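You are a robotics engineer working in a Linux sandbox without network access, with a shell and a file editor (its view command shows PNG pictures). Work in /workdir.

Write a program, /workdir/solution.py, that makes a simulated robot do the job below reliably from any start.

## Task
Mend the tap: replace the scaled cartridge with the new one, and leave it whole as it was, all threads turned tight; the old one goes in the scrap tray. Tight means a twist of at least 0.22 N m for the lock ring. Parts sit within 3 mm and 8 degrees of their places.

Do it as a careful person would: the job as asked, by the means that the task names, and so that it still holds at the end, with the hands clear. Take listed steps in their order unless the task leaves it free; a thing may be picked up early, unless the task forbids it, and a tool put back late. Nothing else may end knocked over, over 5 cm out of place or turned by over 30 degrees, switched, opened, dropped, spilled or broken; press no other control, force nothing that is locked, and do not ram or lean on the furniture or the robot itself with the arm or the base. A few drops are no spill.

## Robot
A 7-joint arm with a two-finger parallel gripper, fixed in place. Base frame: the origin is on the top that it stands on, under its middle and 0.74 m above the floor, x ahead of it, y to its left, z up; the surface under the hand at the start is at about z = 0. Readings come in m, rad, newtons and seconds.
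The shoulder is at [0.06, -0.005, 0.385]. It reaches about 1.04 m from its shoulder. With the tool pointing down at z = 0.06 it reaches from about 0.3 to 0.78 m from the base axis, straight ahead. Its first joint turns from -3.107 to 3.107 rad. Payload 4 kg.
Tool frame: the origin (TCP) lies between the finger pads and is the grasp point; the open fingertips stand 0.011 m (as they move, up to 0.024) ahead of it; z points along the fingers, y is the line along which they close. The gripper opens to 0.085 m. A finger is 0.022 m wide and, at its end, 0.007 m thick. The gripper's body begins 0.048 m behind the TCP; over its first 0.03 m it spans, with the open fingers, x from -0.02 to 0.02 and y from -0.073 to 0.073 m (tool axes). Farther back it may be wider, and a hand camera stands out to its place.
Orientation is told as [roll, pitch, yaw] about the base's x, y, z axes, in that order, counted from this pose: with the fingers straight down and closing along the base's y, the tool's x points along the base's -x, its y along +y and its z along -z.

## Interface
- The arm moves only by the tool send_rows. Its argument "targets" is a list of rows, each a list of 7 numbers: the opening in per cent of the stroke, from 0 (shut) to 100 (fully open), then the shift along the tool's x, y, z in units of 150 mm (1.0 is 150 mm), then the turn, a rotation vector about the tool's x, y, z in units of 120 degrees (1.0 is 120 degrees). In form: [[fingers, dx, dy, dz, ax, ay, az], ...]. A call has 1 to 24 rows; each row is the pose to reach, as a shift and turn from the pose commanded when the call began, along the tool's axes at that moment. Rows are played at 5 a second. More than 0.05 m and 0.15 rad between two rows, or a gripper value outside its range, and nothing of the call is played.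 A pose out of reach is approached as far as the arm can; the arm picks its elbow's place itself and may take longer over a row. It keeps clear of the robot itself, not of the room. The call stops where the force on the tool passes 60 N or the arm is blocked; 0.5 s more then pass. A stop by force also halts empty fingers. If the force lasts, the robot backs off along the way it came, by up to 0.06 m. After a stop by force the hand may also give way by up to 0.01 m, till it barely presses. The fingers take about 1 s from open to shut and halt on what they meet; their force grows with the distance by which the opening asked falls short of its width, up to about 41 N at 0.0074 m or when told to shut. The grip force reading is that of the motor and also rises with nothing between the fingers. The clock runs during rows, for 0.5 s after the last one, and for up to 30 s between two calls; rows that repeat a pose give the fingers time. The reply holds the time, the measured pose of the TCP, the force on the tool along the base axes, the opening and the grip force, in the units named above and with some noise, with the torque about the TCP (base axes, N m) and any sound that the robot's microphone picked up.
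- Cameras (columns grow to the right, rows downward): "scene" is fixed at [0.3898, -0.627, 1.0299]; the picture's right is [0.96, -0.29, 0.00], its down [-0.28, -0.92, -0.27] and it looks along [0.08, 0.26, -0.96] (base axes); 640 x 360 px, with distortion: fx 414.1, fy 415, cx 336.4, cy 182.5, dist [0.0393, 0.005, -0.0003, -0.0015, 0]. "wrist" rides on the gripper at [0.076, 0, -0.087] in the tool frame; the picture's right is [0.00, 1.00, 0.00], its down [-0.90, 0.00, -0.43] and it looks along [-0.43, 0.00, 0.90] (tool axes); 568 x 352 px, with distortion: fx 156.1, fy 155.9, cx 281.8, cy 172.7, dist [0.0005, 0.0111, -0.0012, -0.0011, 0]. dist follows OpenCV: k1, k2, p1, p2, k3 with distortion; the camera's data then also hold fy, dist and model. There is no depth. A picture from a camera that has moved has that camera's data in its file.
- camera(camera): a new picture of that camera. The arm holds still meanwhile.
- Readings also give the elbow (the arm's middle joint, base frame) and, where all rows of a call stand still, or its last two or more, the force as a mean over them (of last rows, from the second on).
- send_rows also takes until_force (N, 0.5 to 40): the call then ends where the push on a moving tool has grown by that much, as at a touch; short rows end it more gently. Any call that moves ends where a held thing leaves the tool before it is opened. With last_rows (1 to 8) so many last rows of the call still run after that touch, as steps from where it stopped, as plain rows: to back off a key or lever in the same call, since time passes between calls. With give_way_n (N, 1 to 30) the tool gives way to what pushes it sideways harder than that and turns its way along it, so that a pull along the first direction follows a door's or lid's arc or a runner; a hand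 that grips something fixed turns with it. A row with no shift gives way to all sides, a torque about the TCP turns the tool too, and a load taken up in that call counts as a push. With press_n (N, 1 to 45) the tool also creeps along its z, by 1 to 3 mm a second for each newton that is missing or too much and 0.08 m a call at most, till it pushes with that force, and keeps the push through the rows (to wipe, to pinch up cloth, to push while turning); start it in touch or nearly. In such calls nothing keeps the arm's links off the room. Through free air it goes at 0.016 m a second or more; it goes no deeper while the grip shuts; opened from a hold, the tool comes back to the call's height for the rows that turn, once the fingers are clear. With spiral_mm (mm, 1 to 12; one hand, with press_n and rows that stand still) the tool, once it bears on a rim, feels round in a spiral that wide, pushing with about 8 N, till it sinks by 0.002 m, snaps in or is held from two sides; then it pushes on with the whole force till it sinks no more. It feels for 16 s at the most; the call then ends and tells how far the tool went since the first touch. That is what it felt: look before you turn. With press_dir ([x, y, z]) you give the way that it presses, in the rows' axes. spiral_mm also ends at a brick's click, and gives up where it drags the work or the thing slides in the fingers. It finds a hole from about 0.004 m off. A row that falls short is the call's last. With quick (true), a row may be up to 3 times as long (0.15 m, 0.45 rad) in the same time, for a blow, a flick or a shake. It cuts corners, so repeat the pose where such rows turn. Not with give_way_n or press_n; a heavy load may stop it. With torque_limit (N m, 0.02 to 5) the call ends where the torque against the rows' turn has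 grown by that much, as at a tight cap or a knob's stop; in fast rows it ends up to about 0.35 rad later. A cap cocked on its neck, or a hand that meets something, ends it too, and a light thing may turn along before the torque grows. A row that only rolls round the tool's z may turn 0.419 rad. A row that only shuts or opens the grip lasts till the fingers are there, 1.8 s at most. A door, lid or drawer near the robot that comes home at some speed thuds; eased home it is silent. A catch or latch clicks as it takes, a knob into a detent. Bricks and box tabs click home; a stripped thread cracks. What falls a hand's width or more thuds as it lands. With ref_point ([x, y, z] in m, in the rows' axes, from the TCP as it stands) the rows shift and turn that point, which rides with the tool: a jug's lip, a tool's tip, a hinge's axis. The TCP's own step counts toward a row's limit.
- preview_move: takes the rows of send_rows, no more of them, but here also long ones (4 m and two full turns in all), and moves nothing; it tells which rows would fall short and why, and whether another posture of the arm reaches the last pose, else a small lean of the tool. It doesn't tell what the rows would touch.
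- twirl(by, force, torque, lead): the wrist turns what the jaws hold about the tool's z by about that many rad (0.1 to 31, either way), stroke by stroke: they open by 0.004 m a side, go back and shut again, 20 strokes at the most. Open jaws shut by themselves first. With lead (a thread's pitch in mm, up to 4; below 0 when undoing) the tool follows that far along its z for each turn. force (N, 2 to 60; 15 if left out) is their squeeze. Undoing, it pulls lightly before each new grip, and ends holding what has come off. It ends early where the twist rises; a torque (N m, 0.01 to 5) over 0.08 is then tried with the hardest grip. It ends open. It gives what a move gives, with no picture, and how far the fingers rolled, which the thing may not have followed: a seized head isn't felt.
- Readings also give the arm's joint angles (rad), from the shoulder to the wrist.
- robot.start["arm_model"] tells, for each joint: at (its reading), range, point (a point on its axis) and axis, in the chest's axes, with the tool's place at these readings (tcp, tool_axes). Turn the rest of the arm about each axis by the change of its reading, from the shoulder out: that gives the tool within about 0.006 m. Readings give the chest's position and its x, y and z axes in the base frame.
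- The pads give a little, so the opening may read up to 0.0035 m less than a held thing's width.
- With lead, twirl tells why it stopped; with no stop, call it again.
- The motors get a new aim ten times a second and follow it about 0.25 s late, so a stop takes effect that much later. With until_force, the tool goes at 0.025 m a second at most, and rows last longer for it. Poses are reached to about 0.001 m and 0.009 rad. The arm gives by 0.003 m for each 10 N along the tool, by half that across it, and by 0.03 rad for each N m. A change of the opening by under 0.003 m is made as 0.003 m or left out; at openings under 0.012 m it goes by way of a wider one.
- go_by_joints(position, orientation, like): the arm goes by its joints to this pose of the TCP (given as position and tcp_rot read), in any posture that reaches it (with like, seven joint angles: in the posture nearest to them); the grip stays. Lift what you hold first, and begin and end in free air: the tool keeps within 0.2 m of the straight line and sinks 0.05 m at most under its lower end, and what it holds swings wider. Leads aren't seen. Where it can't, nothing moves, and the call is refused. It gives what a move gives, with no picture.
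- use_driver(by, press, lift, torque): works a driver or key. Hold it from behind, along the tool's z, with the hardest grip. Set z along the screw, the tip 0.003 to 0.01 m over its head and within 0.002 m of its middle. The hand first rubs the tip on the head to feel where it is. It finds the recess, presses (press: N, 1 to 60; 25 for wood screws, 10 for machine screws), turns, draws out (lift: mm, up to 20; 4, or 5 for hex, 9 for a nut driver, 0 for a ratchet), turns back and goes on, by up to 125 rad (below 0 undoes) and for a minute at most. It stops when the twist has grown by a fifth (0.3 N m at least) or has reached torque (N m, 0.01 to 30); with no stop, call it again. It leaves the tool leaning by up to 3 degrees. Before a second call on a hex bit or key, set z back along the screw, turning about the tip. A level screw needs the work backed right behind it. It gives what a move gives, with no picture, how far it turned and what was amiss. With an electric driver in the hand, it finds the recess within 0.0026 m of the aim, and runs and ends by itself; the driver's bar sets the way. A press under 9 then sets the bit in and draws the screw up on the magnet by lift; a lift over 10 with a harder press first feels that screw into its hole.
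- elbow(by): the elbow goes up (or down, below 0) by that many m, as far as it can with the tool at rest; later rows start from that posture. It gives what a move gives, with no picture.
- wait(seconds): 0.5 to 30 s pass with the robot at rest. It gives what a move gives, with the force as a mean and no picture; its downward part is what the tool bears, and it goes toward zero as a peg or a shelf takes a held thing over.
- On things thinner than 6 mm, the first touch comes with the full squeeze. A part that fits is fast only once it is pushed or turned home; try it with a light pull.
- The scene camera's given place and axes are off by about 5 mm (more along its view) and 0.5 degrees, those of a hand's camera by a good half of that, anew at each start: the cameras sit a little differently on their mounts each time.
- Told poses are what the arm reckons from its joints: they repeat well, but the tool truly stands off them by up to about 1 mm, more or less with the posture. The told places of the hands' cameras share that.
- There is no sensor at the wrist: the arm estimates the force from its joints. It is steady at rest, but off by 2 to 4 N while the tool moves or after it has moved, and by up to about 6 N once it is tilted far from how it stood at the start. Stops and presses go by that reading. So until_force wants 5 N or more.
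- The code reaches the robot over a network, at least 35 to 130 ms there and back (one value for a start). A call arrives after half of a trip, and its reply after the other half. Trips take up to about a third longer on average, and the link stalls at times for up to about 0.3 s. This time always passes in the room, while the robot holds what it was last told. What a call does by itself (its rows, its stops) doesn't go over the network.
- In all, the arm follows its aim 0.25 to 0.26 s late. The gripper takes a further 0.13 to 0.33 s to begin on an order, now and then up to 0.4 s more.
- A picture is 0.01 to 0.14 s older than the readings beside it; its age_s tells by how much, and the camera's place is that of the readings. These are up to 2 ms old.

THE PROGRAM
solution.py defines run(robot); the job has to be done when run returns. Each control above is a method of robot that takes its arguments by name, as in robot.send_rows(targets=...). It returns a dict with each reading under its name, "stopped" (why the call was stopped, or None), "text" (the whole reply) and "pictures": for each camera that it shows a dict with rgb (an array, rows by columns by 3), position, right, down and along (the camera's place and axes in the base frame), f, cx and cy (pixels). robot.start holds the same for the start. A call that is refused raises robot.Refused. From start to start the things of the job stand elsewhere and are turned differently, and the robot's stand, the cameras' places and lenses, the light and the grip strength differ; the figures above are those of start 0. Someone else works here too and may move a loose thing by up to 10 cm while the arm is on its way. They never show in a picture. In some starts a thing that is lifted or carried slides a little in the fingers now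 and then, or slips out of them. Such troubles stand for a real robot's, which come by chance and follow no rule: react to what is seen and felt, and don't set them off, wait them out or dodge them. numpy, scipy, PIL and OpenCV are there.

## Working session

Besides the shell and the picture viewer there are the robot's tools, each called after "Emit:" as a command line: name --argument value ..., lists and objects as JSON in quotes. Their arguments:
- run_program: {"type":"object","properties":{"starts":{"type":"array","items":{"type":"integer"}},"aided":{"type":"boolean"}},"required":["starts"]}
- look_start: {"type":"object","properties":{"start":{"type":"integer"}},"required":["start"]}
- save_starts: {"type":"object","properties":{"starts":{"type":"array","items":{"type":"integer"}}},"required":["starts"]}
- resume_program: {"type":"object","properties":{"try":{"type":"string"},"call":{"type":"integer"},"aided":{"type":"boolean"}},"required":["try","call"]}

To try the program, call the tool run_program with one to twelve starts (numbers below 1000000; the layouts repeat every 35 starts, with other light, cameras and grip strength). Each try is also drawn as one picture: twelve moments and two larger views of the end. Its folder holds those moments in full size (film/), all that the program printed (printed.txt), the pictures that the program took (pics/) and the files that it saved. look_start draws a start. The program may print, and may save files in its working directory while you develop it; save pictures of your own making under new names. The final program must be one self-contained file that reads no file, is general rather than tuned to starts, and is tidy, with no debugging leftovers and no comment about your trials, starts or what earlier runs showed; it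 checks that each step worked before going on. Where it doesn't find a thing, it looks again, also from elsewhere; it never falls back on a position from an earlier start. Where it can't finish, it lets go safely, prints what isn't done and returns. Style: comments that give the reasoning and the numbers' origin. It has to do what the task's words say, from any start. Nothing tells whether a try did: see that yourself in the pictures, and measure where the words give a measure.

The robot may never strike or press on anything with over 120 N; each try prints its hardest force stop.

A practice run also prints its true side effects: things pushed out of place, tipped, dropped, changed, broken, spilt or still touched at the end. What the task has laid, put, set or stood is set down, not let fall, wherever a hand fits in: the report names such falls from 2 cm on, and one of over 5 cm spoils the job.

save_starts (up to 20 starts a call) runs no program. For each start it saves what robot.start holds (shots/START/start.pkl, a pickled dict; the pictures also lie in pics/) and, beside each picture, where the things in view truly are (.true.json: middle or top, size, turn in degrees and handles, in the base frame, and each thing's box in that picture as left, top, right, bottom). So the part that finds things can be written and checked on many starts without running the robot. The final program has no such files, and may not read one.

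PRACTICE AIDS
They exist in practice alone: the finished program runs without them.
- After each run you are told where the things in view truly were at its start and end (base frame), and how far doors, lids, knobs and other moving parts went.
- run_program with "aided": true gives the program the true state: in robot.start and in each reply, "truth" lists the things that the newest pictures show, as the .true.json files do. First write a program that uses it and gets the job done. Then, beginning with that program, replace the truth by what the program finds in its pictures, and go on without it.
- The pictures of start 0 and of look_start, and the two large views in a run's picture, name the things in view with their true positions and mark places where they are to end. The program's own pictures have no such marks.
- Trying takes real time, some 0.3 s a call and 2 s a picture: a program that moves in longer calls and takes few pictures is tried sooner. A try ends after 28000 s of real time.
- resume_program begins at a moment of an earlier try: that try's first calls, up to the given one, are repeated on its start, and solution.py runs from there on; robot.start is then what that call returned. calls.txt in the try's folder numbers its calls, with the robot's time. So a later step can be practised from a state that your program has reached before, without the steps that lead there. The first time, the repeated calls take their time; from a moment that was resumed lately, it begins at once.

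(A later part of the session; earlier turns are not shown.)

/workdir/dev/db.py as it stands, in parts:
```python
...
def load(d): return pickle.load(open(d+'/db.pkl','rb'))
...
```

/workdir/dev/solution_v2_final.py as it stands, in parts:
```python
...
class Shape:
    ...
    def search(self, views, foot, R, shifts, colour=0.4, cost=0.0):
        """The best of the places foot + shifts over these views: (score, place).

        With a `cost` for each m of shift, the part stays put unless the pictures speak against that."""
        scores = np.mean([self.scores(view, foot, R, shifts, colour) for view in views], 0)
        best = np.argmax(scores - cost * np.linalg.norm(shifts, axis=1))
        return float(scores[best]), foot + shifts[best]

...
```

```bash
cd /workdir && cat dev/src/30_bench.py dev/src/35_lie.py
```

```text
def drum(origin, axes, bore, r, bottom, top):
    """A round solid or tube, between two heights on its z."""
    return np.r_[origin, np.ravel(axes), 0, 0, bore or -1, r, bottom, top]


def box(origin, axes, half, bottom, top):
    return np.r_[origin, np.ravel(axes), half, -9, 0, bottom, top]


def gaps(points, blocks):
    """How far each point lies outside each of these drums and boxes, as [..., block]; below 0 inside it."""
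    def outside(a, b):
        return np.hypot(np.maximum(a, 0), np.maximum(b, 0)) + np.minimum(np.maximum(a, b), 0)

    origins, axes = blocks[:, :3], blocks[:, 3:12].reshape(-1, 3, 3)
    x, y, z = (points @ axes[..., i].T - np.sum(origins * axes[..., i], 1) for i in range(3))
    length, width, bore, r, bottom, top = blocks[:, 12:].T
    off = outside(abs(x) - length, abs(y) - width)
    return outside(np.maximum(off - r, bore - off), np.maximum(bottom - z, z - top))


def room(p, R, balls, blocks):
    """The gap to each block from these balls (x, y, z in the tool's axes, radius), with the tool in this pose."""
    return np.min(gaps(p + balls[:, :3] @ R.T, blocks) - balls[:, 3:], 0)


LEANS = (-0.52, 1.2)    # leaned farther either way, the camera or the palm meets the board
ON_SIDE = 1.6           # a little past level: rocking down from the open end, a top-heavy part would fall over
SINK = 0.016            # a part that is let go may settle by this much


def hand_balls(opening, hold=None):
    """The hand and its load as balls, from the gripper's told sizes and a 9 cm wide camera."""
    inner, tip = opening / 2, finger_lead(opening)
    balls = [(0, 0, z, 0.047) for z in np.arange(-0.118, -0.33, -0.04)]
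    balls += [(0.072, y, -0.103, 0.027) for y in (-0.025, 0, 0.025)] + [(0.055, 0, -0.14, 0.04)]
    for side in (-1, 1):
        balls += [(x, side * (inner + 0.004), tip - back, 0.004)
                  for x in (-0.0075, 0, 0.0075) for back in (0.003, 0.013, 0.023)]
        balls += [(0, side * (inner + 0.012), tip - 0.037, 0.014), (0, side * (inner + 0.019), tip - 0.056, 0.02),
                  (0, side * 0.052, -0.067, 0.023), (0, side * 0.018, -0.069, 0.023)]
    return np.array(balls + ([(*point, 0.0) for point in hold.hull] if hold else []), float)


@dataclass(eq=False)
class Part:
    """One of the tap's parts. Heights on the tap are those of its foot."""
    name: str
    shape: Shape
    radius: float
    height: float
    width: float                # the opening that reads when it is gripped
    tips: float                 # how far over its foot the fingertips grip it
    sides: int                  # in how many directions it can be gripped
    entry: float                # from here down it is a close fit on the tap
    seat: float                 # here it is home
    proud: float = 0.0          # by this much it rests higher till it is snapped or screwed home
    pointer: object = None      # finds its yaw, unless it is round
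    handle: float = 0.0         # length of its handle along -x
    foot: np.ndarray = None     # where it is believed to be; None while it is in the hand
    axes: np.ndarray = field(default_factory=lambda: np.eye(3))
    on_tap: bool = True

    @property
    def yaw(self):
        return direction(self.axes[:, 0])

    @property
    def middle(self):
        return self.foot + self.height / 2 * self.axes[:, 2]

    @property
    def wide(self):
        """An opening that passes it with 12 mm to spare on each side."""
        return 2 * self.radius + 0.024

    @property
    def rests(self):
        """Whether it lies on the tap as deep as it goes by its own weight, or deeper."""
        return self.on_tap and self.foot[2] < self.seat + self.proud + 0.003

    @cached_property
    def body(self):
        """Points on the rims of its drums and inside their walls, in its own axes."""
        rims = {(r, z) for *radii, bottom, top in self.shape.drums for r in radii if r for z in (bottom, top)}
        rims |= {((bore + r) / 2, (bottom + top) / 2) for bore, r, bottom, top in self.shape.drums}
        return np.concatenate([round_points(r, z, spacing=0.015)[0][:, 0] for r, z in sorted(rims)])

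    @cached_property
    def hull(self):
        """These and points on its handle."""
        return np.concatenate([self.body] + [line_points(*line, 0.015)[0][:, 0] for line in HANDLE if self.handle])

    def turned_over(self, foot, axes):
        """The pose in the same place with its ends changed round."""
        return foot + self.height * axes[:, 2], axes * [1, -1, -1]

    def level(self):
        """Take its axis to be plumb, whichever end is up."""
        middle, sense = self.middle, np.sign(self.axes[2, 2])
        self.axes = spin(self.yaw) * [1, sense, sense]
        self.foot = middle - self.height / 2 * self.axes[:, 2]

    def blocks(self):
        blocks = [drum(self.foot, self.axes, 0, r, 0, top) for _, r, _, top in self.shape.drums]
        if self.handle:
            half = self.handle / 2
            blocks.append(box(self.foot - half * self.axes[:, 0], self.axes, (half, 0.0075), 0.022, self.height))
        return blocks

    def grips(self):
        """Ways to grip it as it lies, across a drum or from end to end: (TCP, tool axes, width)."""
        level = direction(UP @ self.axes)       # this twist has the fingers close along a level line
        across = [(2 * r, z) for _, r, bottom, top in self.shape.drums if top - bottom > 0.012
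                  for z in np.linspace(bottom + 0.002, top - 0.002, 4)]
        ways = [(attitude(level + twist, lean), across) for twist in around(16) for lean in around(48)]
        ways += [(spin(twist) @ tipped(np.pi / 2) @ attitude(side), [(self.height, self.height / 2)])
                 for twist in around(48) for side in (-np.pi / 2, np.pi / 2)]
        for turn, places in ways:
            R = self.axes @ turn
            if R[2, 2] < 0 and abs(R[2, 1]) < 0.45 and LEANS[0] < lean_of(R) < LEANS[1]:
                for width, z in places:
                    yield self.foot + z * self.axes[:, 2] - (finger_lead(width) - 0.008) * R[:, 2], R, width

    def grasp(self, foot, R):
        """The TCP for a grip with these tool axes: the pads meet the part's axis 8 mm from their tips,
        and the lower corner of a leaning finger, 11 mm off its middle, is at the height `tips`."""
        lean = abs(lean_of(R))
        pads = foot + UP * (self.tips + 0.011 * np.sin(lean) + 0.008 * np.cos(lean))
        return pads - (finger_lead(self.width) - 0.008) * R[:, 2]


@dataclass
class Hold:
    """A part in the fingers: its foot and its axes in the tool's, and the opening that reads."""
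    part: Part
    foot: np.ndarray
    axes: np.ndarray
    width: float

    def pose(self, foot, yaw):
        """The tool's pose that has the part upright at this place and yaw."""
        R = spin(yaw) @ self.axes.T
        return foot - R @ self.foot, R

    @property
    def hull(self):
        return self.foot + self.part.hull @ self.axes.T

    def settings(self):
        """Ways to set it down, the best first: (merit in m, the tool's lean, the TCP's height, how far it then sinks).

        If the hand cannot lean far enough to stand it up, on its side is halfway there. It rights itself
        from 0.6 of the tilt at which it would topple."""
        part, balls, options = self.part, hand_balls(self.width, self), []
        upright = np.arctan2(self.axes[0, 2], -self.axes[2, 2])
        for lean in {*np.clip(wrap(upright + np.array([0, ON_SIDE, -ON_SIDE, np.pi])), *LEANS), 0.0, 0.6, 0.9}:
            up = attitude(0.0, lean)[2]
            tilt = np.arccos(np.clip(up @ self.axes[:, 2], -1, 1))
            height = np.max(balls[:, 3] - balls[:, :3] @ up)
            middle = height + up @ (self.foot + part.height / 2 * self.axes[:, 2])
            handle = abs(up @ self.axes[:, 0]) if part.handle else 0.0
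            if tilt < 0.6 * np.arctan2(part.radius - part.handle / 6, part.height / 2):
                merit, sink = 0.3 - 0.1 * tilt, middle - part.height / 2
            elif abs(tilt - ON_SIDE) < 0.02 and middle - part.radius < SINK:
                merit, sink = 0.15 - 0.08 * handle, middle - part.radius
            else:
                merit, sink = (0.0 if tilt > 2.9 else -0.1 * tilt), middle - min(part.height / 2, part.radius)
            options.append((merit - 0.02 * abs(lean) - 1.5 * sink - 0.4 * (sink > SINK), lean, height, sink))
        return sorted(options, reverse=True)


class Bench:
    """What stands where; the board, the tap and the tray as (x, y, yaw)."""

    def __init__(self, parts):
        self.parts = parts
        self.board = self.tap = self.tray = None

    def spot(self, along, across):
        return self.board[:2] + spin(self.board[2])[:2, :2] @ [along, across]

    def blocks(self, but=None):
        """All that is solid on the bench, but for one part; the table and the board come first."""
        middle, level = at(self.board, 0), spin(self.board[2])
        axis, R = at(self.tap, 0), spin(self.tap[2])
        blocks = [box(middle, level, (2, 2), -1, 0), box(middle, level, BOARD_HALF, -1, BOARD_Z)]
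        blocks += [box(axis + PLINTH_X * R[:, 0], R, half, 0, top) for half, top in PLINTH_EDGES[1:]]
        blocks += [drum(axis, R, 0, 0.025, 0, BORE_FLOOR), drum(axis, R, 0.0178, 0.025, 0, BODY_TOP),
                   drum(axis, R, 0.0178, 0.0206, 0, NECK_TOP)]
        # The spout rises from the column at 17 degrees, and its end turns down.
        blocks += [drum(axis + R @ [-0.025, 0, 0.099], R @ tipped(-1.27), 0, 0.011, 0, 0.12),
                   drum(axis - 0.137 * R[:, 0], R, 0, 0.012, 0.1, 0.142)]
        if self.tray is not None:
            for side in range(4):
                wall = spin(self.tray[2] + side * np.pi / 2)
                blocks.append(box(at(self.tray, 0) + (TRAY_HALF[side % 2] - 0.003) * wall[:, 0], wall,
                                  (0.003, TRAY_HALF[1 - side % 2]), 0, 0.037))
        for part in self.parts:
            if part is not but and part.foot is not None:
                blocks += part.blocks()
        return np.array(blocks)

    def leaflets(self):
        """Where they may stand: 0.265 high, on the robot's side, leaning away from 0.19 off the board's middle line."""
        middle, level = at(self.board, 0), spin(self.board[2])
        side = level @ spin(np.copysign(np.pi / 2, -middle @ level[:, 1]))
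        return box(middle + 0.295 * side[:, 0], side @ tipped(0.29), (0.1, 0.45), -0.1, 0.25)[None]

    def obstacles(self, but=None):
        return np.r_[self.blocks(but), self.leaflets()]

    def ground(self, places):
        """The height of what a loose part would stand on at these places."""
        tap = (places[..., :2] - self.tap[:2]) @ spin(self.tap[2])[:2, :2] - [PLINTH_X, 0]
        z = np.where(on_board(places[..., :2], self.board), BOARD_Z, 0.0)
        z = np.where(np.all(abs(tap) < PLINTH_HALF - 0.01, -1), PLINTH_TOP, z)
        if self.tray is not None:
            z = np.where(np.linalg.norm(places[..., :2] - self.tray[:2], axis=-1) < TRAY_HALF[0], TRAY_FLOOR, z)
        return z

    def in_tray(self, part):
        return apart(part.middle, self.tray) < TRAY_HALF[0] - part.radius and part.middle[2] < TRAY_FLOOR + 0.04

    def tap_top(self, but=None):
        return max([NECK_TOP] + [part.foot[2] + part.height for part in self.parts if part.on_tap and part is not but])


def tilts(step):
    """Axes for a part's z pointing every way, about `step` apart."""
    return [spin(towards) @ tipped(tilt) for tilt in np.linspace(0, np.pi, round(np.pi / step) + 1)
            for towards in around(max(1, round(2 * np.pi * np.sin(tilt) / step)))]


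def box_grid(half, pitch):
    return np.concatenate([square_grid(half, pitch) + z * UP for z in np.unique(square_grid(half, pitch)[:, 0])])


def likely_places(part, views, earlier, bench):
    """The few places on and round the board where the part may lie, the likeliest first, each with its sign (0..1).

    The new cartridge gives itself away by its blue. Chrome only mirrors what lies round it, so the other
    parts are sought where the views differ from earlier ones, taken from the same poses."""
    def levels(view):
        return np.log(sample(cv2.GaussianBlur(view.rgb, (0, 0), 1.0), view.project(places)) + 15)

    grid = np.moveaxis(np.mgrid[-0.54:0.54:0.004, -0.26:0.26:0.004, 0:1], 0, -1)[:, :, 0]
    places = at(bench.board, 0) + grid @ spin(bench.board[2]).T
    places[..., 2] = bench.ground(places) + 0.014
    blocks, votes, voters = bench.obstacles(but=part)[2:], 0, 0
    for view, old in zip(views, earlier):
        # A known thing must not pass for the part, so no place inside or behind one counts.
        clear = view.inside(view.project(places)) & ~view.behind_hand(places)
        for share in np.arange(0, 0.6, 0.04):
            clear[clear] = gaps(places[clear] + share * (view.origin - places[clear]), blocks).min(1) > 0.004
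        if part.shape.tint is blue:
            sign = 2 * sample(view.tinted(blue), view.project(places))
        else:       # grain makes up to 0.05 of the difference
            sign = np.clip(abs(levels(view) - levels(old)).max(-1) / 0.15 - 0.4, 0, 1)
        weight = clear / np.sum((view.origin - places) ** 2, -1) * 0.15
        votes, voters = votes + weight * sign, voters + weight
    scores = ndimage.gaussian_filter(votes / (voters + 0.3), 2.5)
    scores *= np.where(on_board(places[..., :2], bench.board, 0.02), 1.0, 0.7)
    peaks = (scores == ndimage.maximum_filter(scores, 13)) & (scores > 0.3)
    say('likely', [(round(float(s), 2), m.round(3).tolist()) for s, m in sorted(zip(scores[peaks], places[peaks]), key=lambda x: -x[0])[:4]])  #D
    far = 0 if part.foot is None else np.linalg.norm(places[peaks][:, :2] - part.foot[:2], axis=1)
    return [(places[peaks][i] + 0.008 * UP, min(scores[peaks][i], 1)) for i in np.argsort(far - scores[peaks])[:6]]


def how_it_lies(part, views, near, half, bench):
    """The pose that suits the views best, with the part's middle within `half` of a place: (score, foot, axes).

    The part must touch something and sink into nothing, so neither the tap nor the leaflet's drawings pass for it."""
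    def sunk(feet, axes, hull):
        return gaps(feet[..., None, :] + hull @ axes.T, blocks).min((-2, -1)) < -0.005

    def best(poses, count, alike=0.0):
        """So many of the best, without those that lie like a better one to within this angle."""
        kept = []
        for score, foot, axes in sorted(poses, key=lambda pose: -pose[0]):
            if len(kept) < count and not any(np.linalg.norm(foot - p + (axes - R) @ middle) < 0.02 * alike
                                             and axes[:, 2] @ R[:, 2] > np.cos(alike) for _, p, R in kept):
                kept.append((score, foot, axes))
        return kept

    def nudged(shape, views, foot, axes, size):
        """The best pose one step of this size (rad) away, with the shifts that such a turn gives the rim."""
        turns = [(0, 0, 0)] + [(*heading(angle), 0) for angle in around(6)] + [UP, -UP] * bool(shape.lines)
        tries = [axes @ Rotation.from_rotvec(size * np.array(turn)).as_matrix() for turn in turns]
        shifts = box_grid(0.03 * size, 0.015 * size)
        return best([(*shape.search(views, foot + (axes - R) @ middle, R, shifts, colour), R) for R in tries], 1)[0]

    def fitted(shape, foot, axes):
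        _, foot, axes = nudged(shape, views, foot, axes, 0.06)
        slack = [0.002, 0.002, 0.002, 0.06, 0.06, 0.06 if shape.lines else 1e-4]
        foot, axes, share = shape.fit(views, foot, axes, slack, axes, middle[2])
        likeness = shape.search(views, foot, axes, np.zeros((1, 3)), colour)[0]
        return (likeness + share) / 2 - doubt(foot, axes), foot, axes

    def doubt(foot, axes):
        """Against a pose: that it leans with only level ground to bear it, or that chrome would look like brass."""
        leaning = min(abs(axes[2, 2]), np.sqrt(max(1 - axes[2, 2] ** 2, 0))) > 0.15 and not part.handle
        hull = foot + part.hull @ axes.T
        propped = gaps(hull, blocks[2:]).min() < 0.005 or np.ptp(bench.ground(hull)) > 0
        pixels = [view.project(foot + part.shape.inner @ axes.T)[None] for view in views]
        golden = np.mean([sample(view.tinted(brass), spots) for view, spots in zip(views, pixels)])
        return 0.1 * (leaning and not propped) + 0.25 * golden * (part.shape.tint is chrome)

    colour, blocks = part.shape.trust, bench.obstacles(but=part)
    middle, shifts = part.height / 2 * UP, box_grid(half, 0.004)
    clear = gaps(near + shifts, blocks).min(1)
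    hollow = part.shape.drums[0][0]
    shifts = shifts[(clear > -0.004 - hollow) & (clear < np.hypot(part.radius, middle[2]) + 0.005)]
    soft, poses = [view.softened(near, 0.001) for view in views], []
    for axes in tilts(0.26) if len(shifts) else []:
        scores = np.mean([part.shape.scores(view, near - axes @ middle, axes, shifts, colour) for view in soft], 0)
        top = np.argsort(-scores)[:40]
        feet = near - axes @ middle + shifts[top]
        poses += [(scores[top[i]], feet[i], axes) for i in np.flatnonzero(~sunk(feet, axes, part.body))[:12]]
    _DBG[:] = [best(poses, 100, 0.4)]  #D
    poses = [nudged(part.shape, views, foot, axes, 0.13) for _, foot, axes in best(poses, 30, 0.4)]
    poses = best(poses, 8, 0.15)
    poses += [nudged(part.shape, views, *part.turned_over(foot, axes), 0.13) for _, foot, axes in poses[:2]]
    poses = [fitted(part.shape, foot, axes) for _, foot, axes in poses]
    for i, (hub, foot, axes) in enumerate(poses if part.handle else []):
        turns = np.array([turn for turn in around(180) if not sunk(foot, axes @ spin(turn), part.hull)] or [0.0])
        scores = handle_scores(views, foot, axes, turns) + dot_scores(views, foot, axes, turns)
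        whole, foot, axes = fitted(WHOLE_LEVER, foot, axes @ spin(crest(turns, scores)))
        # The handle alone would fit any straight edge. The dots give 0.5 and more where they show, chance 0.15.
        poses[i] = (hub + whole) / 2 + 0.2 * dot_scores(views, foot, axes, np.zeros(1))[0], foot, axes
    poses = [pose for pose in poses if not sunk(*pose[1:], part.hull)]
    _DBG.extend(poses)  #D
    return best(poses + [(0.0, near, np.eye(3))], 1)[0]
_DBG = []  #D
```

```bash
cd /workdir && ls runs | tail -30 && W=140 python3 dev/sum3.py runs/044_start340 | head -50; ls runs/044_start340; cat dev/debug_tail.py
```

```text
038_start336
038_start337
038_start338
038_start339
039_start401
039_start402
039_start403
039_start404
039_start405
039_start406
039_start407
039_start408
039_start409
039_start410
039_start411
039_start412
040_start412
041_start403
042_start403
043_start403
044_start340
044_start341
044_start342
044_start343
044_start344
044_start345
044_start346
044_start347
044_start348
044_start349
== 340
323 #26 INJECT scaled cart 0.084 [0.379, 0.440, 0.238] 0.0
340 #30 insp scaled s0.52 t8 | true [0.392, 0.445, 0.074] t90 e105
393 #40 insp scaled s0.59 t92 | true [0.392, 0.445, 0.074] t90 e2
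393 #40 pick_up scaled cart w0.034 l-0.42 r0.0 wi0.37 room 0.010 0.008
420 #40 park scaled cart [0.481 0.272 0.038] l1.18 wi1.8 room 0.005
420 #40 INJECT scaled cart 0.036 [0.390, 0.442, 0.219] 0.0
438 #44 insp scaled s0.0 t0 | true [0.439, 0.562, 0.043] t0 e255
488 #54 insp scaled s0.65 t0 | true [0.439, 0.562, 0.043] t0 e2
514 #57 INJECT scaled cart 0.027 [0.431, 0.559, 0.104] 0.0
533 #61 insp scaled s0.0 t0 | true [0.439, 0.562, 0.043] t0 e255
584 #71 insp scaled s0.67 t0 | true [0.439, 0.562, 0.043] t0 e2
618 #74 INJECT scaled cart 0.027 [0.431, 0.558, 0.104] 0.0
637 #78 insp scaled s0.0 t0 | true [0.439, 0.562, 0.043] t0 e255
687 #88 insp scaled s0.67 t0 | true [0.439, 0.562, 0.043] t0 e2
815 #105 <the lock ring slipped>
830 #109 insp lock s0.49 t13 | true [0.482, 0.232, 0.017] t0 e229
880 #119 insp lock s0.27 t122 | true [0.482, 0.232, 0.017] t0 e294
904 #123 insp lock s0.83 t3 | true [0.482, 0.232, 0.017] t0 e2
1121 #134 <the shroud slipped>
1133 #138 insp shroud s0.66 t6 | true [0.372, 0.381, 0.16] t0 e1
1177 #141 <the lever slipped>
1179 #141 !heard: thud, thud
1190 #145 insp lever s0.42 t82 | true [0.887, 0.971, -0.725] t180 e1228
1245 #155 insp lever s0.0 t0 | true [0.887, 0.971, -0.725] t180 e1035
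1278 #159 insp lever s0.4 t70 | true [0.887, 0.971, -0.725] t180 e1176
1308 #163 insp lever s0.46 t65 | true [0.887, 0.971, -0.725] t180 e918
1336 #167 insp lever s0.4 t111 | true [0.887, 0.971, -0.725] t180 e983
1336 #167 <the lever is nowhere to be seen>
1370 #171 insp lever s0.42 t87 | true [0.887, 0.971, -0.725] t180 e1232
1422 #181 insp lever s0.27 t106 | true [0.887, 0.971, -0.725] t180 e1050
1456 #185 insp lever s0.35 t89 | true [0.887, 0.971, -0.725] t180 e1137
1489 #189 insp lever s0.38 t69 | true [0.887, 0.971, -0.725] t180 e1176
1527 #193 insp lever s0.34 t85 | true [0.887, 0.971, -0.725] t180 e1196
1560 #197 insp lever s0.41 t67 | true [0.887, 0.971, -0.725] t180 e1172
1598 #201 insp lever s0.19 t68 | true [0.887, 0.971, -0.725] t180 e1302
1598 #201 <the lever is nowhere to be seen>
1628 #205 insp lever s0.44 t82 | true [0.887, 0.971, -0.725] t180 e1224
1680 #215 insp lever s0.22 t90 | true [0.887, 0.971, -0.725] t180 e936
1710 #219 insp lever s0.35 t103 | true [0.887, 0.971, -0.725] t180 e1136
1739 #223 insp lever s0.4 t71 | true [0.887, 0.971, -0.725] t180 e1182
1775 #227 insp lever s0.42 t110 | true [0.887, 0.971, -0.725] t180 e1193
1804 #231 insp lever s0.61 t87 | true [0.887, 0.971, -0.725] t180 e948
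1804 #231 <the hand cannot get at the lever>
1834 #235 insp lever s0.43 t93 | true [0.887, 0.971, -0.725] t180 e1243
1887 #245 insp lever s0.27 t77 | true [0.887, 0.971, -0.725] t180 e972
1912 #249 insp lever s0.43 t118 | true [0.887, 0.971, -0.725] t180 e968
1937 #253 insp lever s0.43 t69 | true [0.887, 0.971, -0.725] t180 e942
1970 #257 insp lever s0.41 t62 | true [0.887, 0.971, -0.725] t180 e1167
1970 #257 <the lever is nowhere to be seen>
calls.txt
db2.pkl
film
film.png
log.txt
pics
printed.txt
solution.py


# ---------------------------------------------------------------- development wrapper
import pickle, traceback, time
np.set_printoptions(precision=4, suppress=True, linewidth=200)
_plain_run, _LOG, _S = run, None, {'clock': 0, 'pics': [], 'truth': {}}


def say(*a):
    print(f"{_S['clock']:.0f} #{len(_S['pics'])}", *a, file=_LOG, flush=True)


DROPS, _JOBS = 0, []


def _inject(spy, k):
    """practice only: let the held part go now and then, as a slip would"""
    hand = _JOBS[0].hand if _JOBS and hasattr(_JOBS[0], 'hand') else None
    if not DROPS or hand is None or hand.hold is None or set(k) != {'targets'}: return None
    if 'rng' not in _S:
        _S['rng'] = np.random.default_rng(int(spy.start['pictures']['scene']['rgb'].sum()) + SALT); _S['left'] = DROPS; _S['hold'] = None
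        if ONE:
            one = ONE[_S['rng'].integers(len(ONE))]; RATE.update({k: 0.65 * (k == one) for k in ('lev', 'shr', 'loc', 'sca', 'new')})
    rng, rows = _S['rng'], np.array(k['targets'])
    if rows[0, 0] > 0: return None
    if _S['hold'] is not hand.hold:
        _S['hold'], _S['run'] = hand.hold, 0.0
        _S['due'] = (rng.uniform(0.015, 0.055) if rng.random() < EARLY else rng.uniform(0.055, 0.35)) if rng.random() < RATE.get(hand.hold.part.name[:3], 0.3) else 9
    way = _S['run'] + np.cumsum(np.linalg.norm(np.diff(np.r_[[[0, 0, 0]], rows[:, 1:4]], axis=0), axis=1)) * 0.15
    _S['run'] = way[-1]
    if way[-1] < _S['due'] or not _S['left']: return None
    i = int(np.argmax(way >= _S['due'])); _S['left'] -= 1; _S['due'] = 9
    rows = rows[np.minimum(np.arange(min(i + 5, 24)), min(i + 1, len(rows) - 1))]
    rows[max(min(i, len(rows) - 4) - 1, 0):, 0] = min(100, 100 * (hand.hold.width + 0.006) / STROKE)
    spy.robot.send_rows(targets=rows.tolist())
    rep = spy.robot.send_rows(targets=[[0, 0, 0, 0, 0, 0, 0]] * 3)
    say('INJECT', hand.hold.part.name, round(way[i], 3), rep['position'], rep['opening'])
    rep['stopped'] = 'injected slip'
    return rep


SALT, RATE, LAST, EARLY, ONE = 0, {}, 99, 0.75, None


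class Spy:
    def __init__(self, robot):
        self.robot, self.start, self.Refused = robot, robot.start, robot.Refused
        self.last = robot.start

    def __getattr__(self, name):
        def call(**k):
            rep = _inject(self, k) if name == 'send_rows' else None
            rep = rep or getattr(self.robot, name)(**k)
            if name == 'camera':
                P = dict(rep['pictures'][k['camera']])
                P['rgb'] = cv2.imencode('.png', P['rgb'])[1]
                P.update(opening=self.last['opening'], tcp=self.last['position'], rot=self.last['tcp_rot'], cam=k['camera'],
                         truth=rep.get('truth'))
                _S['pics'].append(P)
            else:
                self.last = rep
                q = rep['joint angles']
                if (q[5] < 0) != _S.get('flip', False): _S['flip'] = q[5] < 0; say('  wrist flip', q[5] < 0, q)
                _S['clock'] = rep['clock']
                why = rep['stopped'] or ''
                if why and 'injected' not in why and 'as much as was asked' not in why and 'torque grew' not in why: say('  !stopped', why[:120])
                if 'out of reach' in rep['text']: say('  !short', rep['position'])
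                for line in rep['text'].splitlines():
                    if line.startswith('heard'): say('  !' + line[:80])
            if rep.get('truth') and name == 'camera':
                for t in rep['truth']:
                    if t['name'] in ('tap lever', 'dome shroud', 'lock ring', 'cartridge', 'scaled cartridge'):
                        now = (t['centre'], t['yaw'], t['tilt'])
                        if _S['truth'].get(t['name']) != now: say('      truth', t['name'], *now)
                        _S['truth'][t['name']] = now
            return rep
        return call


def run(robot):
    global _LOG
    import builtins
    _LOG = open('log.txt', 'w')
    steps = Job.steps
    Job.steps = lambda self: steps(self)[:LAST]
    jobs, make = _JOBS, Job.__init__
    Job.__init__ = lambda self, r: (jobs.append(self), make(self, r))[1]
    globals()['print'] = lambda *a, **k: builtins.print(*a, **k) if 'file' in k else (builtins.print(*a), say('PRINT', *a))
    try:
        _plain_run(Spy(robot))
    except Exception:
        print(traceback.format_exc()[-900:])
    finally:
        say('END cpu', round(time.process_time()))
        j = jobs[0]
        pickle.dump(dict(pics=_S['pics'], rig=j.hand.rig.__dict__, tap=j.bench.tap, board=j.bench.board, tray=j.bench.tray), open('db2.pkl', 'wb'))
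```

```bash
cd /workdir && grep -n -B22 -A6 "the lever slipped" runs/044_start340/log.txt | cut -c1-220 | head -60; grep -n -B3 -A3 "117[0-9]\.[0-9]" runs/044_start340/calls.txt | cut -c1-260 | head -30; grep -n -B12 -A6 "the lever slipped" runs/039_start403/log.txt | cut -c1-220 | head -40
```

```text
193-1105 #133    joint [ 0.0268  0.115  -0.7471] [0.3019 0.5905 0.0082] 1.0
194-1108 #134 again shroud 0.74 [0. 0. 0.]
195-1108 #134    joint [0.2533 0.0863 0.126 ] [0.3022 0.5906 0.0084] 1.0
196-1112 #134 grip shroud 0.0544 37.1
197-1121 #134 PRINT snap the shroud on: the shroud slipped out of the fingers
198-1126 #135       truth dome shroud [0.372, 0.381, 0.16] 74.0 0
199-1133 #138 inspect shroud [0.3727 0.3811 0.1755] 0.036 score 0.66 middle [0.3727 0.3813 0.1595] tilt 6
200-1133 #138 STEP snap the shroud on
201-1152 #138   !heard: snap
202-1152 #138 press shroud -0.1 [-0.5, -2.1, 2.5] ['snap']
203-1153 #138 STEP snap the lever on
204-1160 #139       truth dome shroud [0.373, 0.381, 0.158] 74.0 0
205-1160 #139 spot lever [0.4354 0.1111 0.009 ] 0.79 0.94
206-1160 #139 pointer 1.0 0.783736154086964
207-1160 #139 fetch lever twist -180.0 lean 0.0 winding -0.2740545446009275
208-1164 #140 again lever 0.75 [1. 0. 0.]
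209-1164 #140    joint [ 0.1141 -0.1303 -0.9004] [0.4355 0.111  0.0081] 1.0
210-1169 #141 again lever 0.77 [0. 0. 0.]
211-1169 #141    joint [ 0.1143 -0.0733 -0.0118] [0.4356 0.1109 0.0081] 1.0
212-1171 #141 grip lever 0.0464 36.7
213-1177 #141   !stopped stopped in row 6: the held thing left the tool; the commanded pose is now the measured one
214-1177 #141   !heard: thud
215:1177 #141 PRINT snap the lever on: the lever slipped out of the fingers
216-1179 #141   !heard: thud, thud
217-1183 #142       truth tap lever [0.887, 0.971, -0.725] -73.0 180
218-1190 #145 inspect lever [0.3727 0.3811 0.1855] 0.056100000000000004 score 0.42 middle [0.3424 0.3087 0.1541] tilt 82
219-1230 #151 likely [(0.92, [0.386, 0.531, 0.023]), (0.46, [0.367, 0.747, 0.027]), (0.46, [0.385, 0.279, 0.068]), (0.33, [0.366, 0.807, 0.027])]
220-1245 #155 inspect lever [0.3861 0.5308 0.031 ] 0.056100000000000004 score 0.0 middle [0.3541 0.5308 0.046 ] tilt 0
221-1278 #159 inspect lever [0.3855 0.2787 0.0757] 0.056100000000000004 score 0.4 middle [0.3627 0.306  0.0906] tilt 70
752-752 1167.9 s send_rows
753-753 1168.6 s send_rows
754-754 1168.7 s camera
755:755 1171.1 s send_rows
756:756 1173.3 s send_rows
757:757 1175.0 s send_rows
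758:758 1176.6 s send_rows
759:759 1179.1 s send_rows
760:760 1179.9 s send_rows
761-761 1181.9 s send_rows
762-762 1182.7 s send_rows
763-763 1182.7 s cameragrep: runs/039_start403/log.txt: No such file or directory
```

View /workdir/runs/044_start340/film.png

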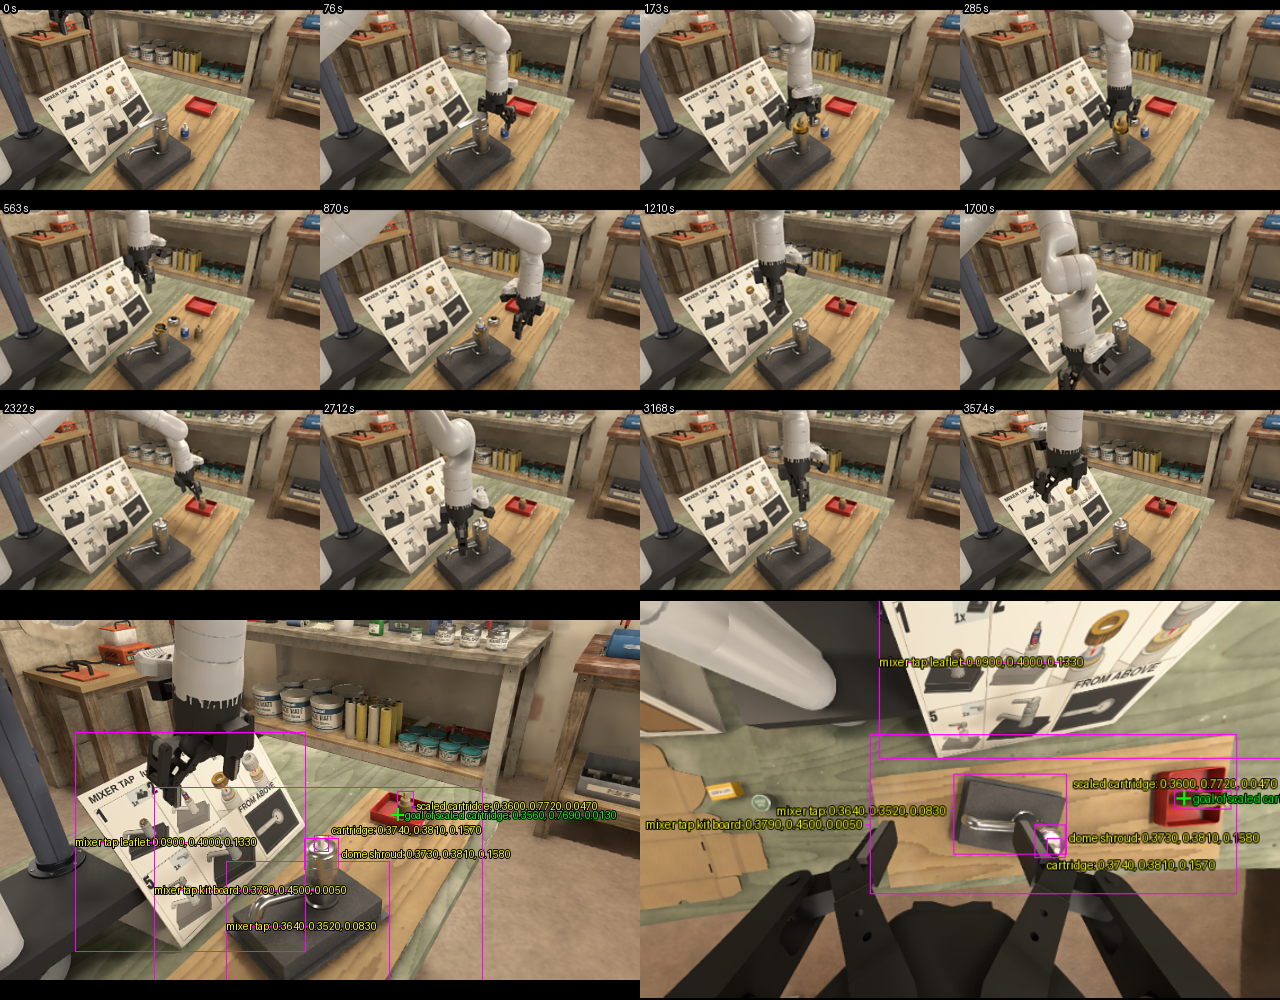

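```bash
cd /workdir && cat > dev/falls.py <<'EOF'
import glob,re,ast,numpy as np
names={'lever':'tap lever','shroud':'dome shroud','lock ring':'lock ring','new cartridge':'cartridge','scaled cartridge':'scaled cartridge'}
rows=[]
for f in sorted(glob.glob('runs/*/log.txt')):
    L=open(f).read().splitlines()
    for i,l in enumerate(L):
        m=re.search(r'INJECT (.*?) ([\d.]+) (\[.*?\])',l)
        if not m: continue
        n=names[m.group(1)];p=np.array(ast.literal_eval(m.group(3)))
        for l2 in L[i+1:]:
            if 'INJECT' in l2: break
            m2=re.search(r'truth '+n+r' (\[.*?\]) \S+ (\d+)',l2)
            if m2:
                q=np.array(ast.literal_eval(m2.group(1)))
                rows.append((m.group(1),p[2],float(m.group(2)),np.hypot(*(q-p)[:2]),q[2],int(m2.group(2)),f.split('/')[1]));break
for n in names:
    print('==',n)
    for r in sorted([r for r in rows if r[0]==n],key=lambda r:r[1]):
        if r[1]>0.085: print('  z%.3f way%.3f -> d%.3f z%.3f t%d %s'%r[1:])
    lo=[r[3] for r in rows if r[0]==n and r[1]<=0.085]; print('  low',len(lo),np.round(sorted(lo)[-3:],3))
EOF
python3 dev/falls.py; grep -c "left the tool" runs/*/log.txt | awk -F: '$2>0' | wc -l; ls runs/*/log.txt | wc -l
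```

```text
== lever
  z0.096 way0.056 -> d0.040 z0.040 t161 038_start324
  z0.104 way0.026 -> d0.050 z0.024 t0 035_start303
  z0.105 way0.039 -> d0.056 z0.024 t0 037_start322
  z0.132 way0.364 -> d0.067 z0.024 t180 030_start9
  z0.140 way0.284 -> d0.025 z0.024 t0 044_start341
  z0.140 way0.280 -> d0.050 z0.024 t0 036_start314
  z0.140 way0.337 -> d0.029 z0.024 t0 037_start328
  z0.141 way0.317 -> d0.049 z0.024 t180 037_start323
  z0.141 way0.321 -> d0.120 z0.024 t180 038_start324
  z0.153 way0.029 -> d0.016 z0.072 t0 035_start306
  z0.160 way0.338 -> d0.098 z0.027 t88 028_start6
  z0.160 way0.273 -> d0.067 z0.028 t161 036_start319
  z0.161 way0.337 -> d0.085 z0.024 t180 029_start6
  z0.183 way0.038 -> d0.017 z0.024 t180 037_start325
  z0.183 way0.159 -> d0.034 z0.072 t0 038_start335
  z0.200 way0.131 -> d0.082 z0.027 t88 037_start326
  z0.200 way0.207 -> d0.811 z-0.722 t88 036_start311
  z0.200 way0.197 -> d0.026 z0.055 t60 036_start317
  z0.201 way0.125 -> d0.095 z0.027 t88 037_start322
  z0.211 way0.113 -> d0.453 z-0.680 t0 037_start321
  z0.212 way0.113 -> d0.322 z-0.722 t88 037_start327
  z0.220 way0.113 -> d0.083 z0.051 t80 038_start332
  z0.230 way0.069 -> d0.047 z0.072 t180 030_start6
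  z0.230 way0.069 -> d0.056 z0.072 t180 030_start12
  z0.231 way0.177 -> d0.035 z0.072 t0 035_start306
  z0.231 way0.275 -> d0.111 z0.024 t180 028_start2
  z0.231 way0.026 -> d0.031 z0.189 t0 029_start8
  z0.231 way0.033 -> d0.030 z0.166 t72 029_start4
  z0.231 way0.033 -> d0.029 z0.166 t73 030_start7
  z0.231 way0.026 -> d0.031 z0.189 t0 029_start0
  z0.231 way0.033 -> d0.587 z-0.725 t180 029_start8
  z0.231 way0.070 -> d0.059 z0.072 t180 030_start2
  z0.232 way0.027 -> d0.031 z0.189 t0 028_start0
  z0.232 way0.033 -> d0.024 z0.166 t78 028_start4
  z0.232 way0.275 -> d0.113 z0.024 t180 029_start2
  z0.232 way0.204 -> d0.043 z0.055 t60 035_start309
  z0.232 way0.027 -> d0.023 z0.166 t77 030_start14
  z0.233 way0.305 -> d0.257 z0.024 t180 037_start325
  z0.240 way0.077 -> d0.021 z0.072 t0 036_start316
  z0.240 way0.067 -> d0.117 z0.024 t0 038_start338
  z0.240 way0.065 -> d0.053 z0.028 t160 038_start332
  z0.251 way0.052 -> d0.029 z0.166 t72 029_start10
  z0.251 way0.100 -> d0.111 z0.024 t180 030_start11
  z0.251 way0.232 -> d0.130 z0.024 t180 030_start17
  z0.251 way0.053 -> d0.231 z0.015 t180 030_start15
  z0.251 way0.307 -> d0.152 z0.024 t180 035_start302
  z0.251 way0.197 -> d0.016 z0.055 t60 030_start13
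  z0.252 way0.265 -> d0.138 z0.016 t170 032_start14
  z0.252 way0.201 -> d0.080 z0.049 t32 035_start303
  z0.259 way0.173 -> d0.101 z0.024 t0 032_start14
  z0.260 way0.113 -> d0.555 z-0.725 t180 035_start302
  z0.330 way0.187 -> d0.132 z0.024 t180 029_start6
  low 0 []
== shroud
  z0.118 way0.048 -> d0.025 z0.028 t167 037_start324
  z0.130 way0.064 -> d0.001 z0.022 t0 044_start345
  z0.130 way0.064 -> d0.001 z0.022 t0 044_start349
  z0.130 way0.065 -> d0.002 z0.022 t0 044_start345
  z0.130 way0.064 -> d0.002 z0.022 t0 035_start307
  z0.140 way0.200 -> d0.209 z0.025 t146 038_start336
  z0.147 way0.037 -> d0.005 z0.022 t0 032_start19
  z0.155 way0.281 -> d0.042 z0.022 t0 036_start313
  z0.181 way0.261 -> d0.043 z0.022 t180 037_start323
  z0.183 way0.190 -> d0.019 z0.022 t180 037_start324
  z0.192 way0.167 -> d0.035 z0.070 t0 038_start339
  z0.196 way0.064 -> d0.007 z0.022 t180 032_start7
  z0.200 way0.027 -> d0.004 z0.070 t0 044_start349
  z0.200 way0.027 -> d0.096 z0.022 t180 044_start349
  z0.201 way0.026 -> d0.001 z0.160 t0 038_start337
  z0.207 way0.033 -> d0.002 z0.160 t0 044_start348
  z0.208 way0.033 -> d0.001 z0.160 t0 032_start3
  z0.208 way0.033 -> d0.001 z0.160 t0 036_start312
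  z0.208 way0.033 -> d0.000 z0.160 t0 028_start3
  z0.212 way0.140 -> d8.253 z-0.712 t90 038_start334
  z0.221 way0.043 -> d0.001 z0.160 t0 032_start3
  z0.222 way0.047 -> d0.000 z0.160 t0 035_start309
  z0.222 way0.047 -> d0.001 z0.160 t0 038_start336
  z0.229 way0.061 -> d0.001 z0.160 t0 032_start8
  z0.229 way0.174 -> d0.088 z0.022 t180 032_start15
  z0.230 way0.165 -> d0.001 z0.022 t0 036_start318
  z0.231 way0.201 -> d0.015 z0.022 t0 044_start348
  z0.231 way0.347 -> d0.022 z0.070 t0 044_start349
  z0.232 way0.227 -> d0.024 z0.022 t0 036_start318
  z0.240 way0.113 -> d0.050 z0.174 t43 044_start348
  z0.247 way0.325 -> d0.044 z0.022 t0 028_start1
  z0.248 way0.170 -> d0.032 z0.070 t0 033_start3
  z0.249 way0.281 -> d0.214 z0.013 t180 033_start7
  z0.249 way0.280 -> d0.072 z0.022 t180 032_start7
  z0.249 way0.112 -> d0.129 z0.022 t0 032_start12
  z0.249 way0.185 -> d0.060 z0.070 t0 032_start19
  low 1 [0.002]
== lock ring
  z0.130 way0.065 -> d0.001 z0.017 t0 029_start9
  z0.131 way0.065 -> d0.003 z0.017 t0 038_start339
  z0.131 way0.064 -> d0.002 z0.017 t0 028_start7
  z0.131 way0.064 -> d0.003 z0.017 t0 028_start3
  z0.139 way0.223 -> d0.061 z0.017 t0 036_start313
  z0.139 way0.224 -> d0.056 z0.023 t15 036_start320
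  z0.139 way0.328 -> d0.013 z0.017 t180 037_start329
  z0.143 way0.102 -> d0.098 z0.022 t165 032_start18
  z0.206 way0.019 -> d0.001 z0.160 t0 038_start331
  z0.206 way0.019 -> d0.001 z0.160 t0 035_start310
  z0.211 way0.112 -> d0.021 z0.065 t180 037_start329
  z0.215 way0.027 -> d0.001 z0.160 t0 029_start10
  z0.216 way0.030 -> d0.001 z0.160 t0 035_start310
  z0.229 way0.050 -> d0.001 z0.160 t0 035_start304
  z0.229 way0.042 -> d0.002 z0.160 t0 035_start305
  z0.230 way0.042 -> d0.000 z0.160 t0 036_start319
  z0.230 way0.043 -> d0.001 z0.160 t0 029_start4
  z0.232 way0.327 -> d0.044 z0.017 t180 036_start312
  z0.233 way0.166 -> d0.003 z0.017 t0 028_start1
  z0.233 way0.342 -> d0.011 z0.021 t180 037_start330
  z0.240 way0.029 -> d0.011 z0.065 t180 038_start331
  z0.240 way0.116 -> d0.020 z0.017 t180 035_start305
  z0.241 way0.084 -> d0.039 z0.065 t180 036_start314
  z0.249 way0.175 -> d0.041 z0.065 t0 032_start18
  low 1 [0.001]
== new cartridge
  z0.106 way0.018 -> d0.218 z0.211 t0 037_start330
  z0.112 way0.022 -> d0.007 z0.043 t0 029_start0
  z0.115 way0.025 -> d0.001 z0.043 t0 044_start344
  z0.183 way0.064 -> d0.005 z0.043 t0 038_start337
  z0.184 way0.065 -> d0.005 z0.043 t0 038_start335
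  z0.184 way0.064 -> d0.005 z0.043 t0 044_start344
  z0.185 way0.064 -> d0.008 z0.043 t0 032_start1
  z0.213 way0.078 -> d0.019 z0.028 t90 029_start5
  z0.253 way0.348 -> d0.190 z0.026 t90 029_start5
  z0.253 way0.312 -> d0.213 z0.026 t90 044_start347
  z0.254 way0.277 -> d0.069 z0.026 t90 036_start315
  low 0 []
== scaled cartridge
  z0.090 way0.254 -> d0.003 z0.043 t0 038_start333
  z0.094 way0.279 -> d0.003 z0.047 t0 044_start346
  z0.104 way0.027 -> d0.009 z0.043 t0 044_start340
  z0.104 way0.027 -> d0.008 z0.043 t0 044_start340
  z0.126 way0.126 -> d0.137 z0.026 t90 044_start346
  z0.141 way0.342 -> d0.011 z0.047 t0 037_start328
  z0.216 way0.019 -> d0.010 z0.157 t0 035_start304
  z0.219 way0.036 -> d0.129 z0.043 t0 044_start340
  z0.221 way0.027 -> d0.001 z0.162 t3 038_start333
  z0.222 way0.027 -> d0.003 z0.157 t0 032_start1
  z0.228 way0.035 -> d0.002 z0.157 t0 035_start308
  z0.236 way0.043 -> d0.002 z0.157 t0 036_start320
  z0.236 way0.050 -> d0.001 z0.157 t0 044_start346
  z0.239 way0.084 -> d0.014 z0.074 t90 044_start340
  z0.240 way0.053 -> d0.013 z0.182 t19 036_start315
  z0.240 way0.054 -> d0.001 z0.162 t3 038_start338
  z0.257 way0.250 -> d0.042 z0.043 t0 032_start13
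  z0.258 way0.106 -> d0.080 z0.176 t62 032_start8
  z0.258 way0.242 -> d0.112 z0.027 t90 035_start301
  z0.258 way0.278 -> d0.036 z0.047 t0 035_start307
  z0.259 way0.071 -> d0.005 z0.176 t6 032_start12
  z0.259 way0.304 -> d0.417 z-0.721 t90 035_start301
  low 0 []
42
147
```

```bash
cd /workdir && cat > dev/parks.py <<'EOF'
import glob,re,pickle,sys,numpy as np
for f in sorted(sum([glob.glob(f'runs/{n}_*/log.txt') for n in sys.argv[1:]],[])):
    d=pickle.load(open(f.replace('log.txt','db2.pkl'),'rb'));tap=d['tap'];b=d['board']
    c,s=np.cos(tap[2]),np.sin(tap[2]);M=np.array([[c,-s],[s,c]])
    cb,sb=np.cos(b[2]),np.sin(b[2]);B=np.array([[cb,-sb],[sb,cb]])
    out=[];seen=set()
    for m in re.finditer(r'park (lever|shroud|lock ring) \[(.*?)\]',open(f).read()):
        if m.group(1) in seen: continue
        seen.add(m.group(1));p=np.array(m.group(2).split(),float)
        out.append('%s %5.2f %5.2f'%(m.group(1)[:3],*((p[:2]-tap[:2])@M)))
    print(f.split('/')[1][4:],'r%.2f'%np.hypot(*tap[:2]),'tap on board',np.round((tap[:2]-b[:2])@B,2),'rel yaw %4.0f'%np.degrees((tap[2]-b[2]+np.pi/2)%np.pi-np.pi/2),'tray',np.round((d['tray'][:2]-tap[:2])@M,2),'base',np.round(-tap[:2]@M,2),'|',' | '.join(out))
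EOF
python3 dev/parks.py 044 038 037
```

```text
start321 r0.51 tap on board [-0.02 -0.02] rel yaw   -6 tray [0.3  0.03] base [-0.43  0.28] | lev -0.26 -0.07
start322 r0.55 tap on board [-0.04 -0.03] rel yaw   -8 tray [0.34 0.1 ] base [-0.42  0.35] | lev  0.18  0.11 | shr  0.18  0.11 | loc -0.25 -0.11
start323 r0.50 tap on board [-0.03 -0.02] rel yaw    8 tray [ 0.18 -0.17] base [-0.37  0.34] | lev -0.26 -0.04 | shr -0.24 -0.04 | loc -0.25  0.04
start324 r0.66 tap on board [-0.05  0.01] rel yaw    2 tray [0.38 0.  ] base [0.55 0.37] | lev  0.21 -0.09 | shr  0.24  0.09
start325 r0.48 tap on board [ 0.04 -0.  ] rel yaw   11 tray [ 0.35 -0.06] base [-0.3   0.38] | lev  0.23  0.00 | shr  0.21  0.01 | loc -0.27 -0.03
start326 r0.40 tap on board [-0.06 -0.02] rel yaw  -12 tray [0.36 0.12] base [-0.26  0.3 ] | lev  0.18  0.11
start327 r0.55 tap on board [-0.02 -0.01] rel yaw   -9 tray [ 0.21 -0.08] base [-0.46  0.3 ] | lev -0.25 -0.08
start328 r0.59 tap on board [-0.07  0.02] rel yaw   -2 tray [0.25 0.05] base [-0.46  0.36] | lev -0.27 -0.04 | shr -0.35  0.04 | loc -0.43 -0.04
start329 r0.44 tap on board [-0. -0.] rel yaw   13 tray [ 0.23 -0.03] base [-0.23  0.37] | lev -0.28  0.02 | shr -0.37 -0.01 | loc  0.36 -0.03
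start330 r0.47 tap on board [-0.06  0.01] rel yaw   11 tray [ 0.17 -0.03] base [-0.31  0.35] | lev -0.28  0.04 | shr -0.38  0.03 | loc  0.29  0.06
start324 r0.66 tap on board [-0.05  0.01] rel yaw    2 tray [0.37 0.  ] base [0.55 0.36] | lev  0.21 -0.09 | shr  0.24  0.09 | loc  0.33 -0.12
start331 r0.53 tap on board [-0.06  0.02] rel yaw  -15 tray [0.24 0.11] base [-0.48  0.23] | lev -0.25 -0.07 | shr -0.34 -0.12 | loc -0.42 -0.07
start332 r0.53 tap on board [-0.05  0.  ] rel yaw    9 tray [ 0.37 -0.04] base [-0.29  0.45] | lev  0.19 -0.01 | shr  0.18  0.02 | loc -0.32 -0.03
start333 r0.40 tap on board [-0.02  0.02] rel yaw   20 tray [ 0.22 -0.04] base [-0.16  0.37] | lev -0.28  0.03 | shr  0.35 -0.10 | loc  0.25 -0.20
start334 r0.42 tap on board [-0.07 -0.  ] rel yaw   -8 tray [0.38 0.08] base [-0.32  0.28] | lev -0.26 -0.09 | shr  0.24 -0.07
start335 r0.50 tap on board [-0.01 -0.02] rel yaw   -9 tray [0.31 0.05] base [-0.45  0.23] | lev -0.26 -0.06 | shr -0.26 -0.06 | loc -0.17 -0.14
start336 r0.50 tap on board [-0.04 -0.  ] rel yaw   -2 tray [0.36 0.04] base [-0.33  0.38] | lev -0.28 -0.03 | shr  0.22  0.06
start337 r0.56 tap on board [-0.01  0.04] rel yaw    4 tray [0.26 0.04] base [-0.4   0.39] | lev -0.26  0.06 | shr -0.37  0.02 | loc -0.25 -0.04
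start338 r0.62 tap on board [-0.03  0.03] rel yaw   -7 tray [0.34 0.03] base [0.47 0.4 ] | lev  0.19 -0.03 | shr  0.18  0.04 | loc  0.24 -0.10
start339 r0.58 tap on board [-0.02 -0.02] rel yaw   -8 tray [ 0.27 -0.08] base [-0.52  0.26] | lev -0.26 -0.06 | shr -0.35 -0.10 | loc -0.21 -0.15
start340 r0.53 tap on board [-0.07  0.01] rel yaw  -17 tray [0.37 0.13] base [-0.47  0.25] | lev -0.24 -0.13 | shr  0.18  0.13 | loc -0.11 -0.15
start341 r0.49 tap on board [-0.04  0.  ] rel yaw    1 tray [0.36 0.01] base [-0.36  0.32] | lev -0.26 -0.07 | shr  0.20 -0.06 | loc -0.32 -0.10
start342 r0.52 tap on board [-0.06 -0.01] rel yaw   -9 tray [ 0.24 -0.03] base [-0.45  0.27] | lev -0.25 -0.07 | shr -0.34 -0.11 | loc  0.21  0.12
start343 r0.62 tap on board [-0.02  0.01] rel yaw  -18 tray [0.28 0.12] base [0.35 0.51] | lev  0.12  0.16 | shr  0.17  0.07 | loc  0.35  0.02
start344 r0.51 tap on board [-0.01 -0.02] rel yaw   -9 tray [0.32 0.09] base [-0.44  0.25] | lev -0.24 -0.10 | shr -0.33 -0.14 | loc  0.16 -0.06
start345 r0.53 tap on board [-0.03 -0.02] rel yaw    6 tray [ 0.2  -0.01] base [-0.36  0.4 ] | lev -0.26 -0.04 | shr -0.35  0.04 | loc -0.40 -0.05
start346 r0.36 tap on board [-0.07  0.01] rel yaw   18 tray [ 0.37 -0.11] base [-0.11  0.34] | lev -0.27  0.05 | shr  0.18  0.01 | loc  0.15 -0.14
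start347 r0.59 tap on board [-0.04  0.01] rel yaw  -28 tray [0.23 0.16] base [-0.59  0.  ] | lev -0.23 -0.11 | shr -0.32 -0.21 | loc -0.13 -0.17
start348 r0.51 tap on board [-0.06 -0.02] rel yaw  -12 tray [0.33 0.01] base [-0.41  0.29] | lev -0.27 -0.07 | shr  0.23  0.14 | loc  0.17 -0.05
start349 r0.48 tap on board [-0.04 -0.05] rel yaw    1 tray [ 0.15 -0.18] base [-0.4   0.26] | lev  0.22 -0.00 | shr -0.26 -0.05 | loc -0.38 -0.10
```

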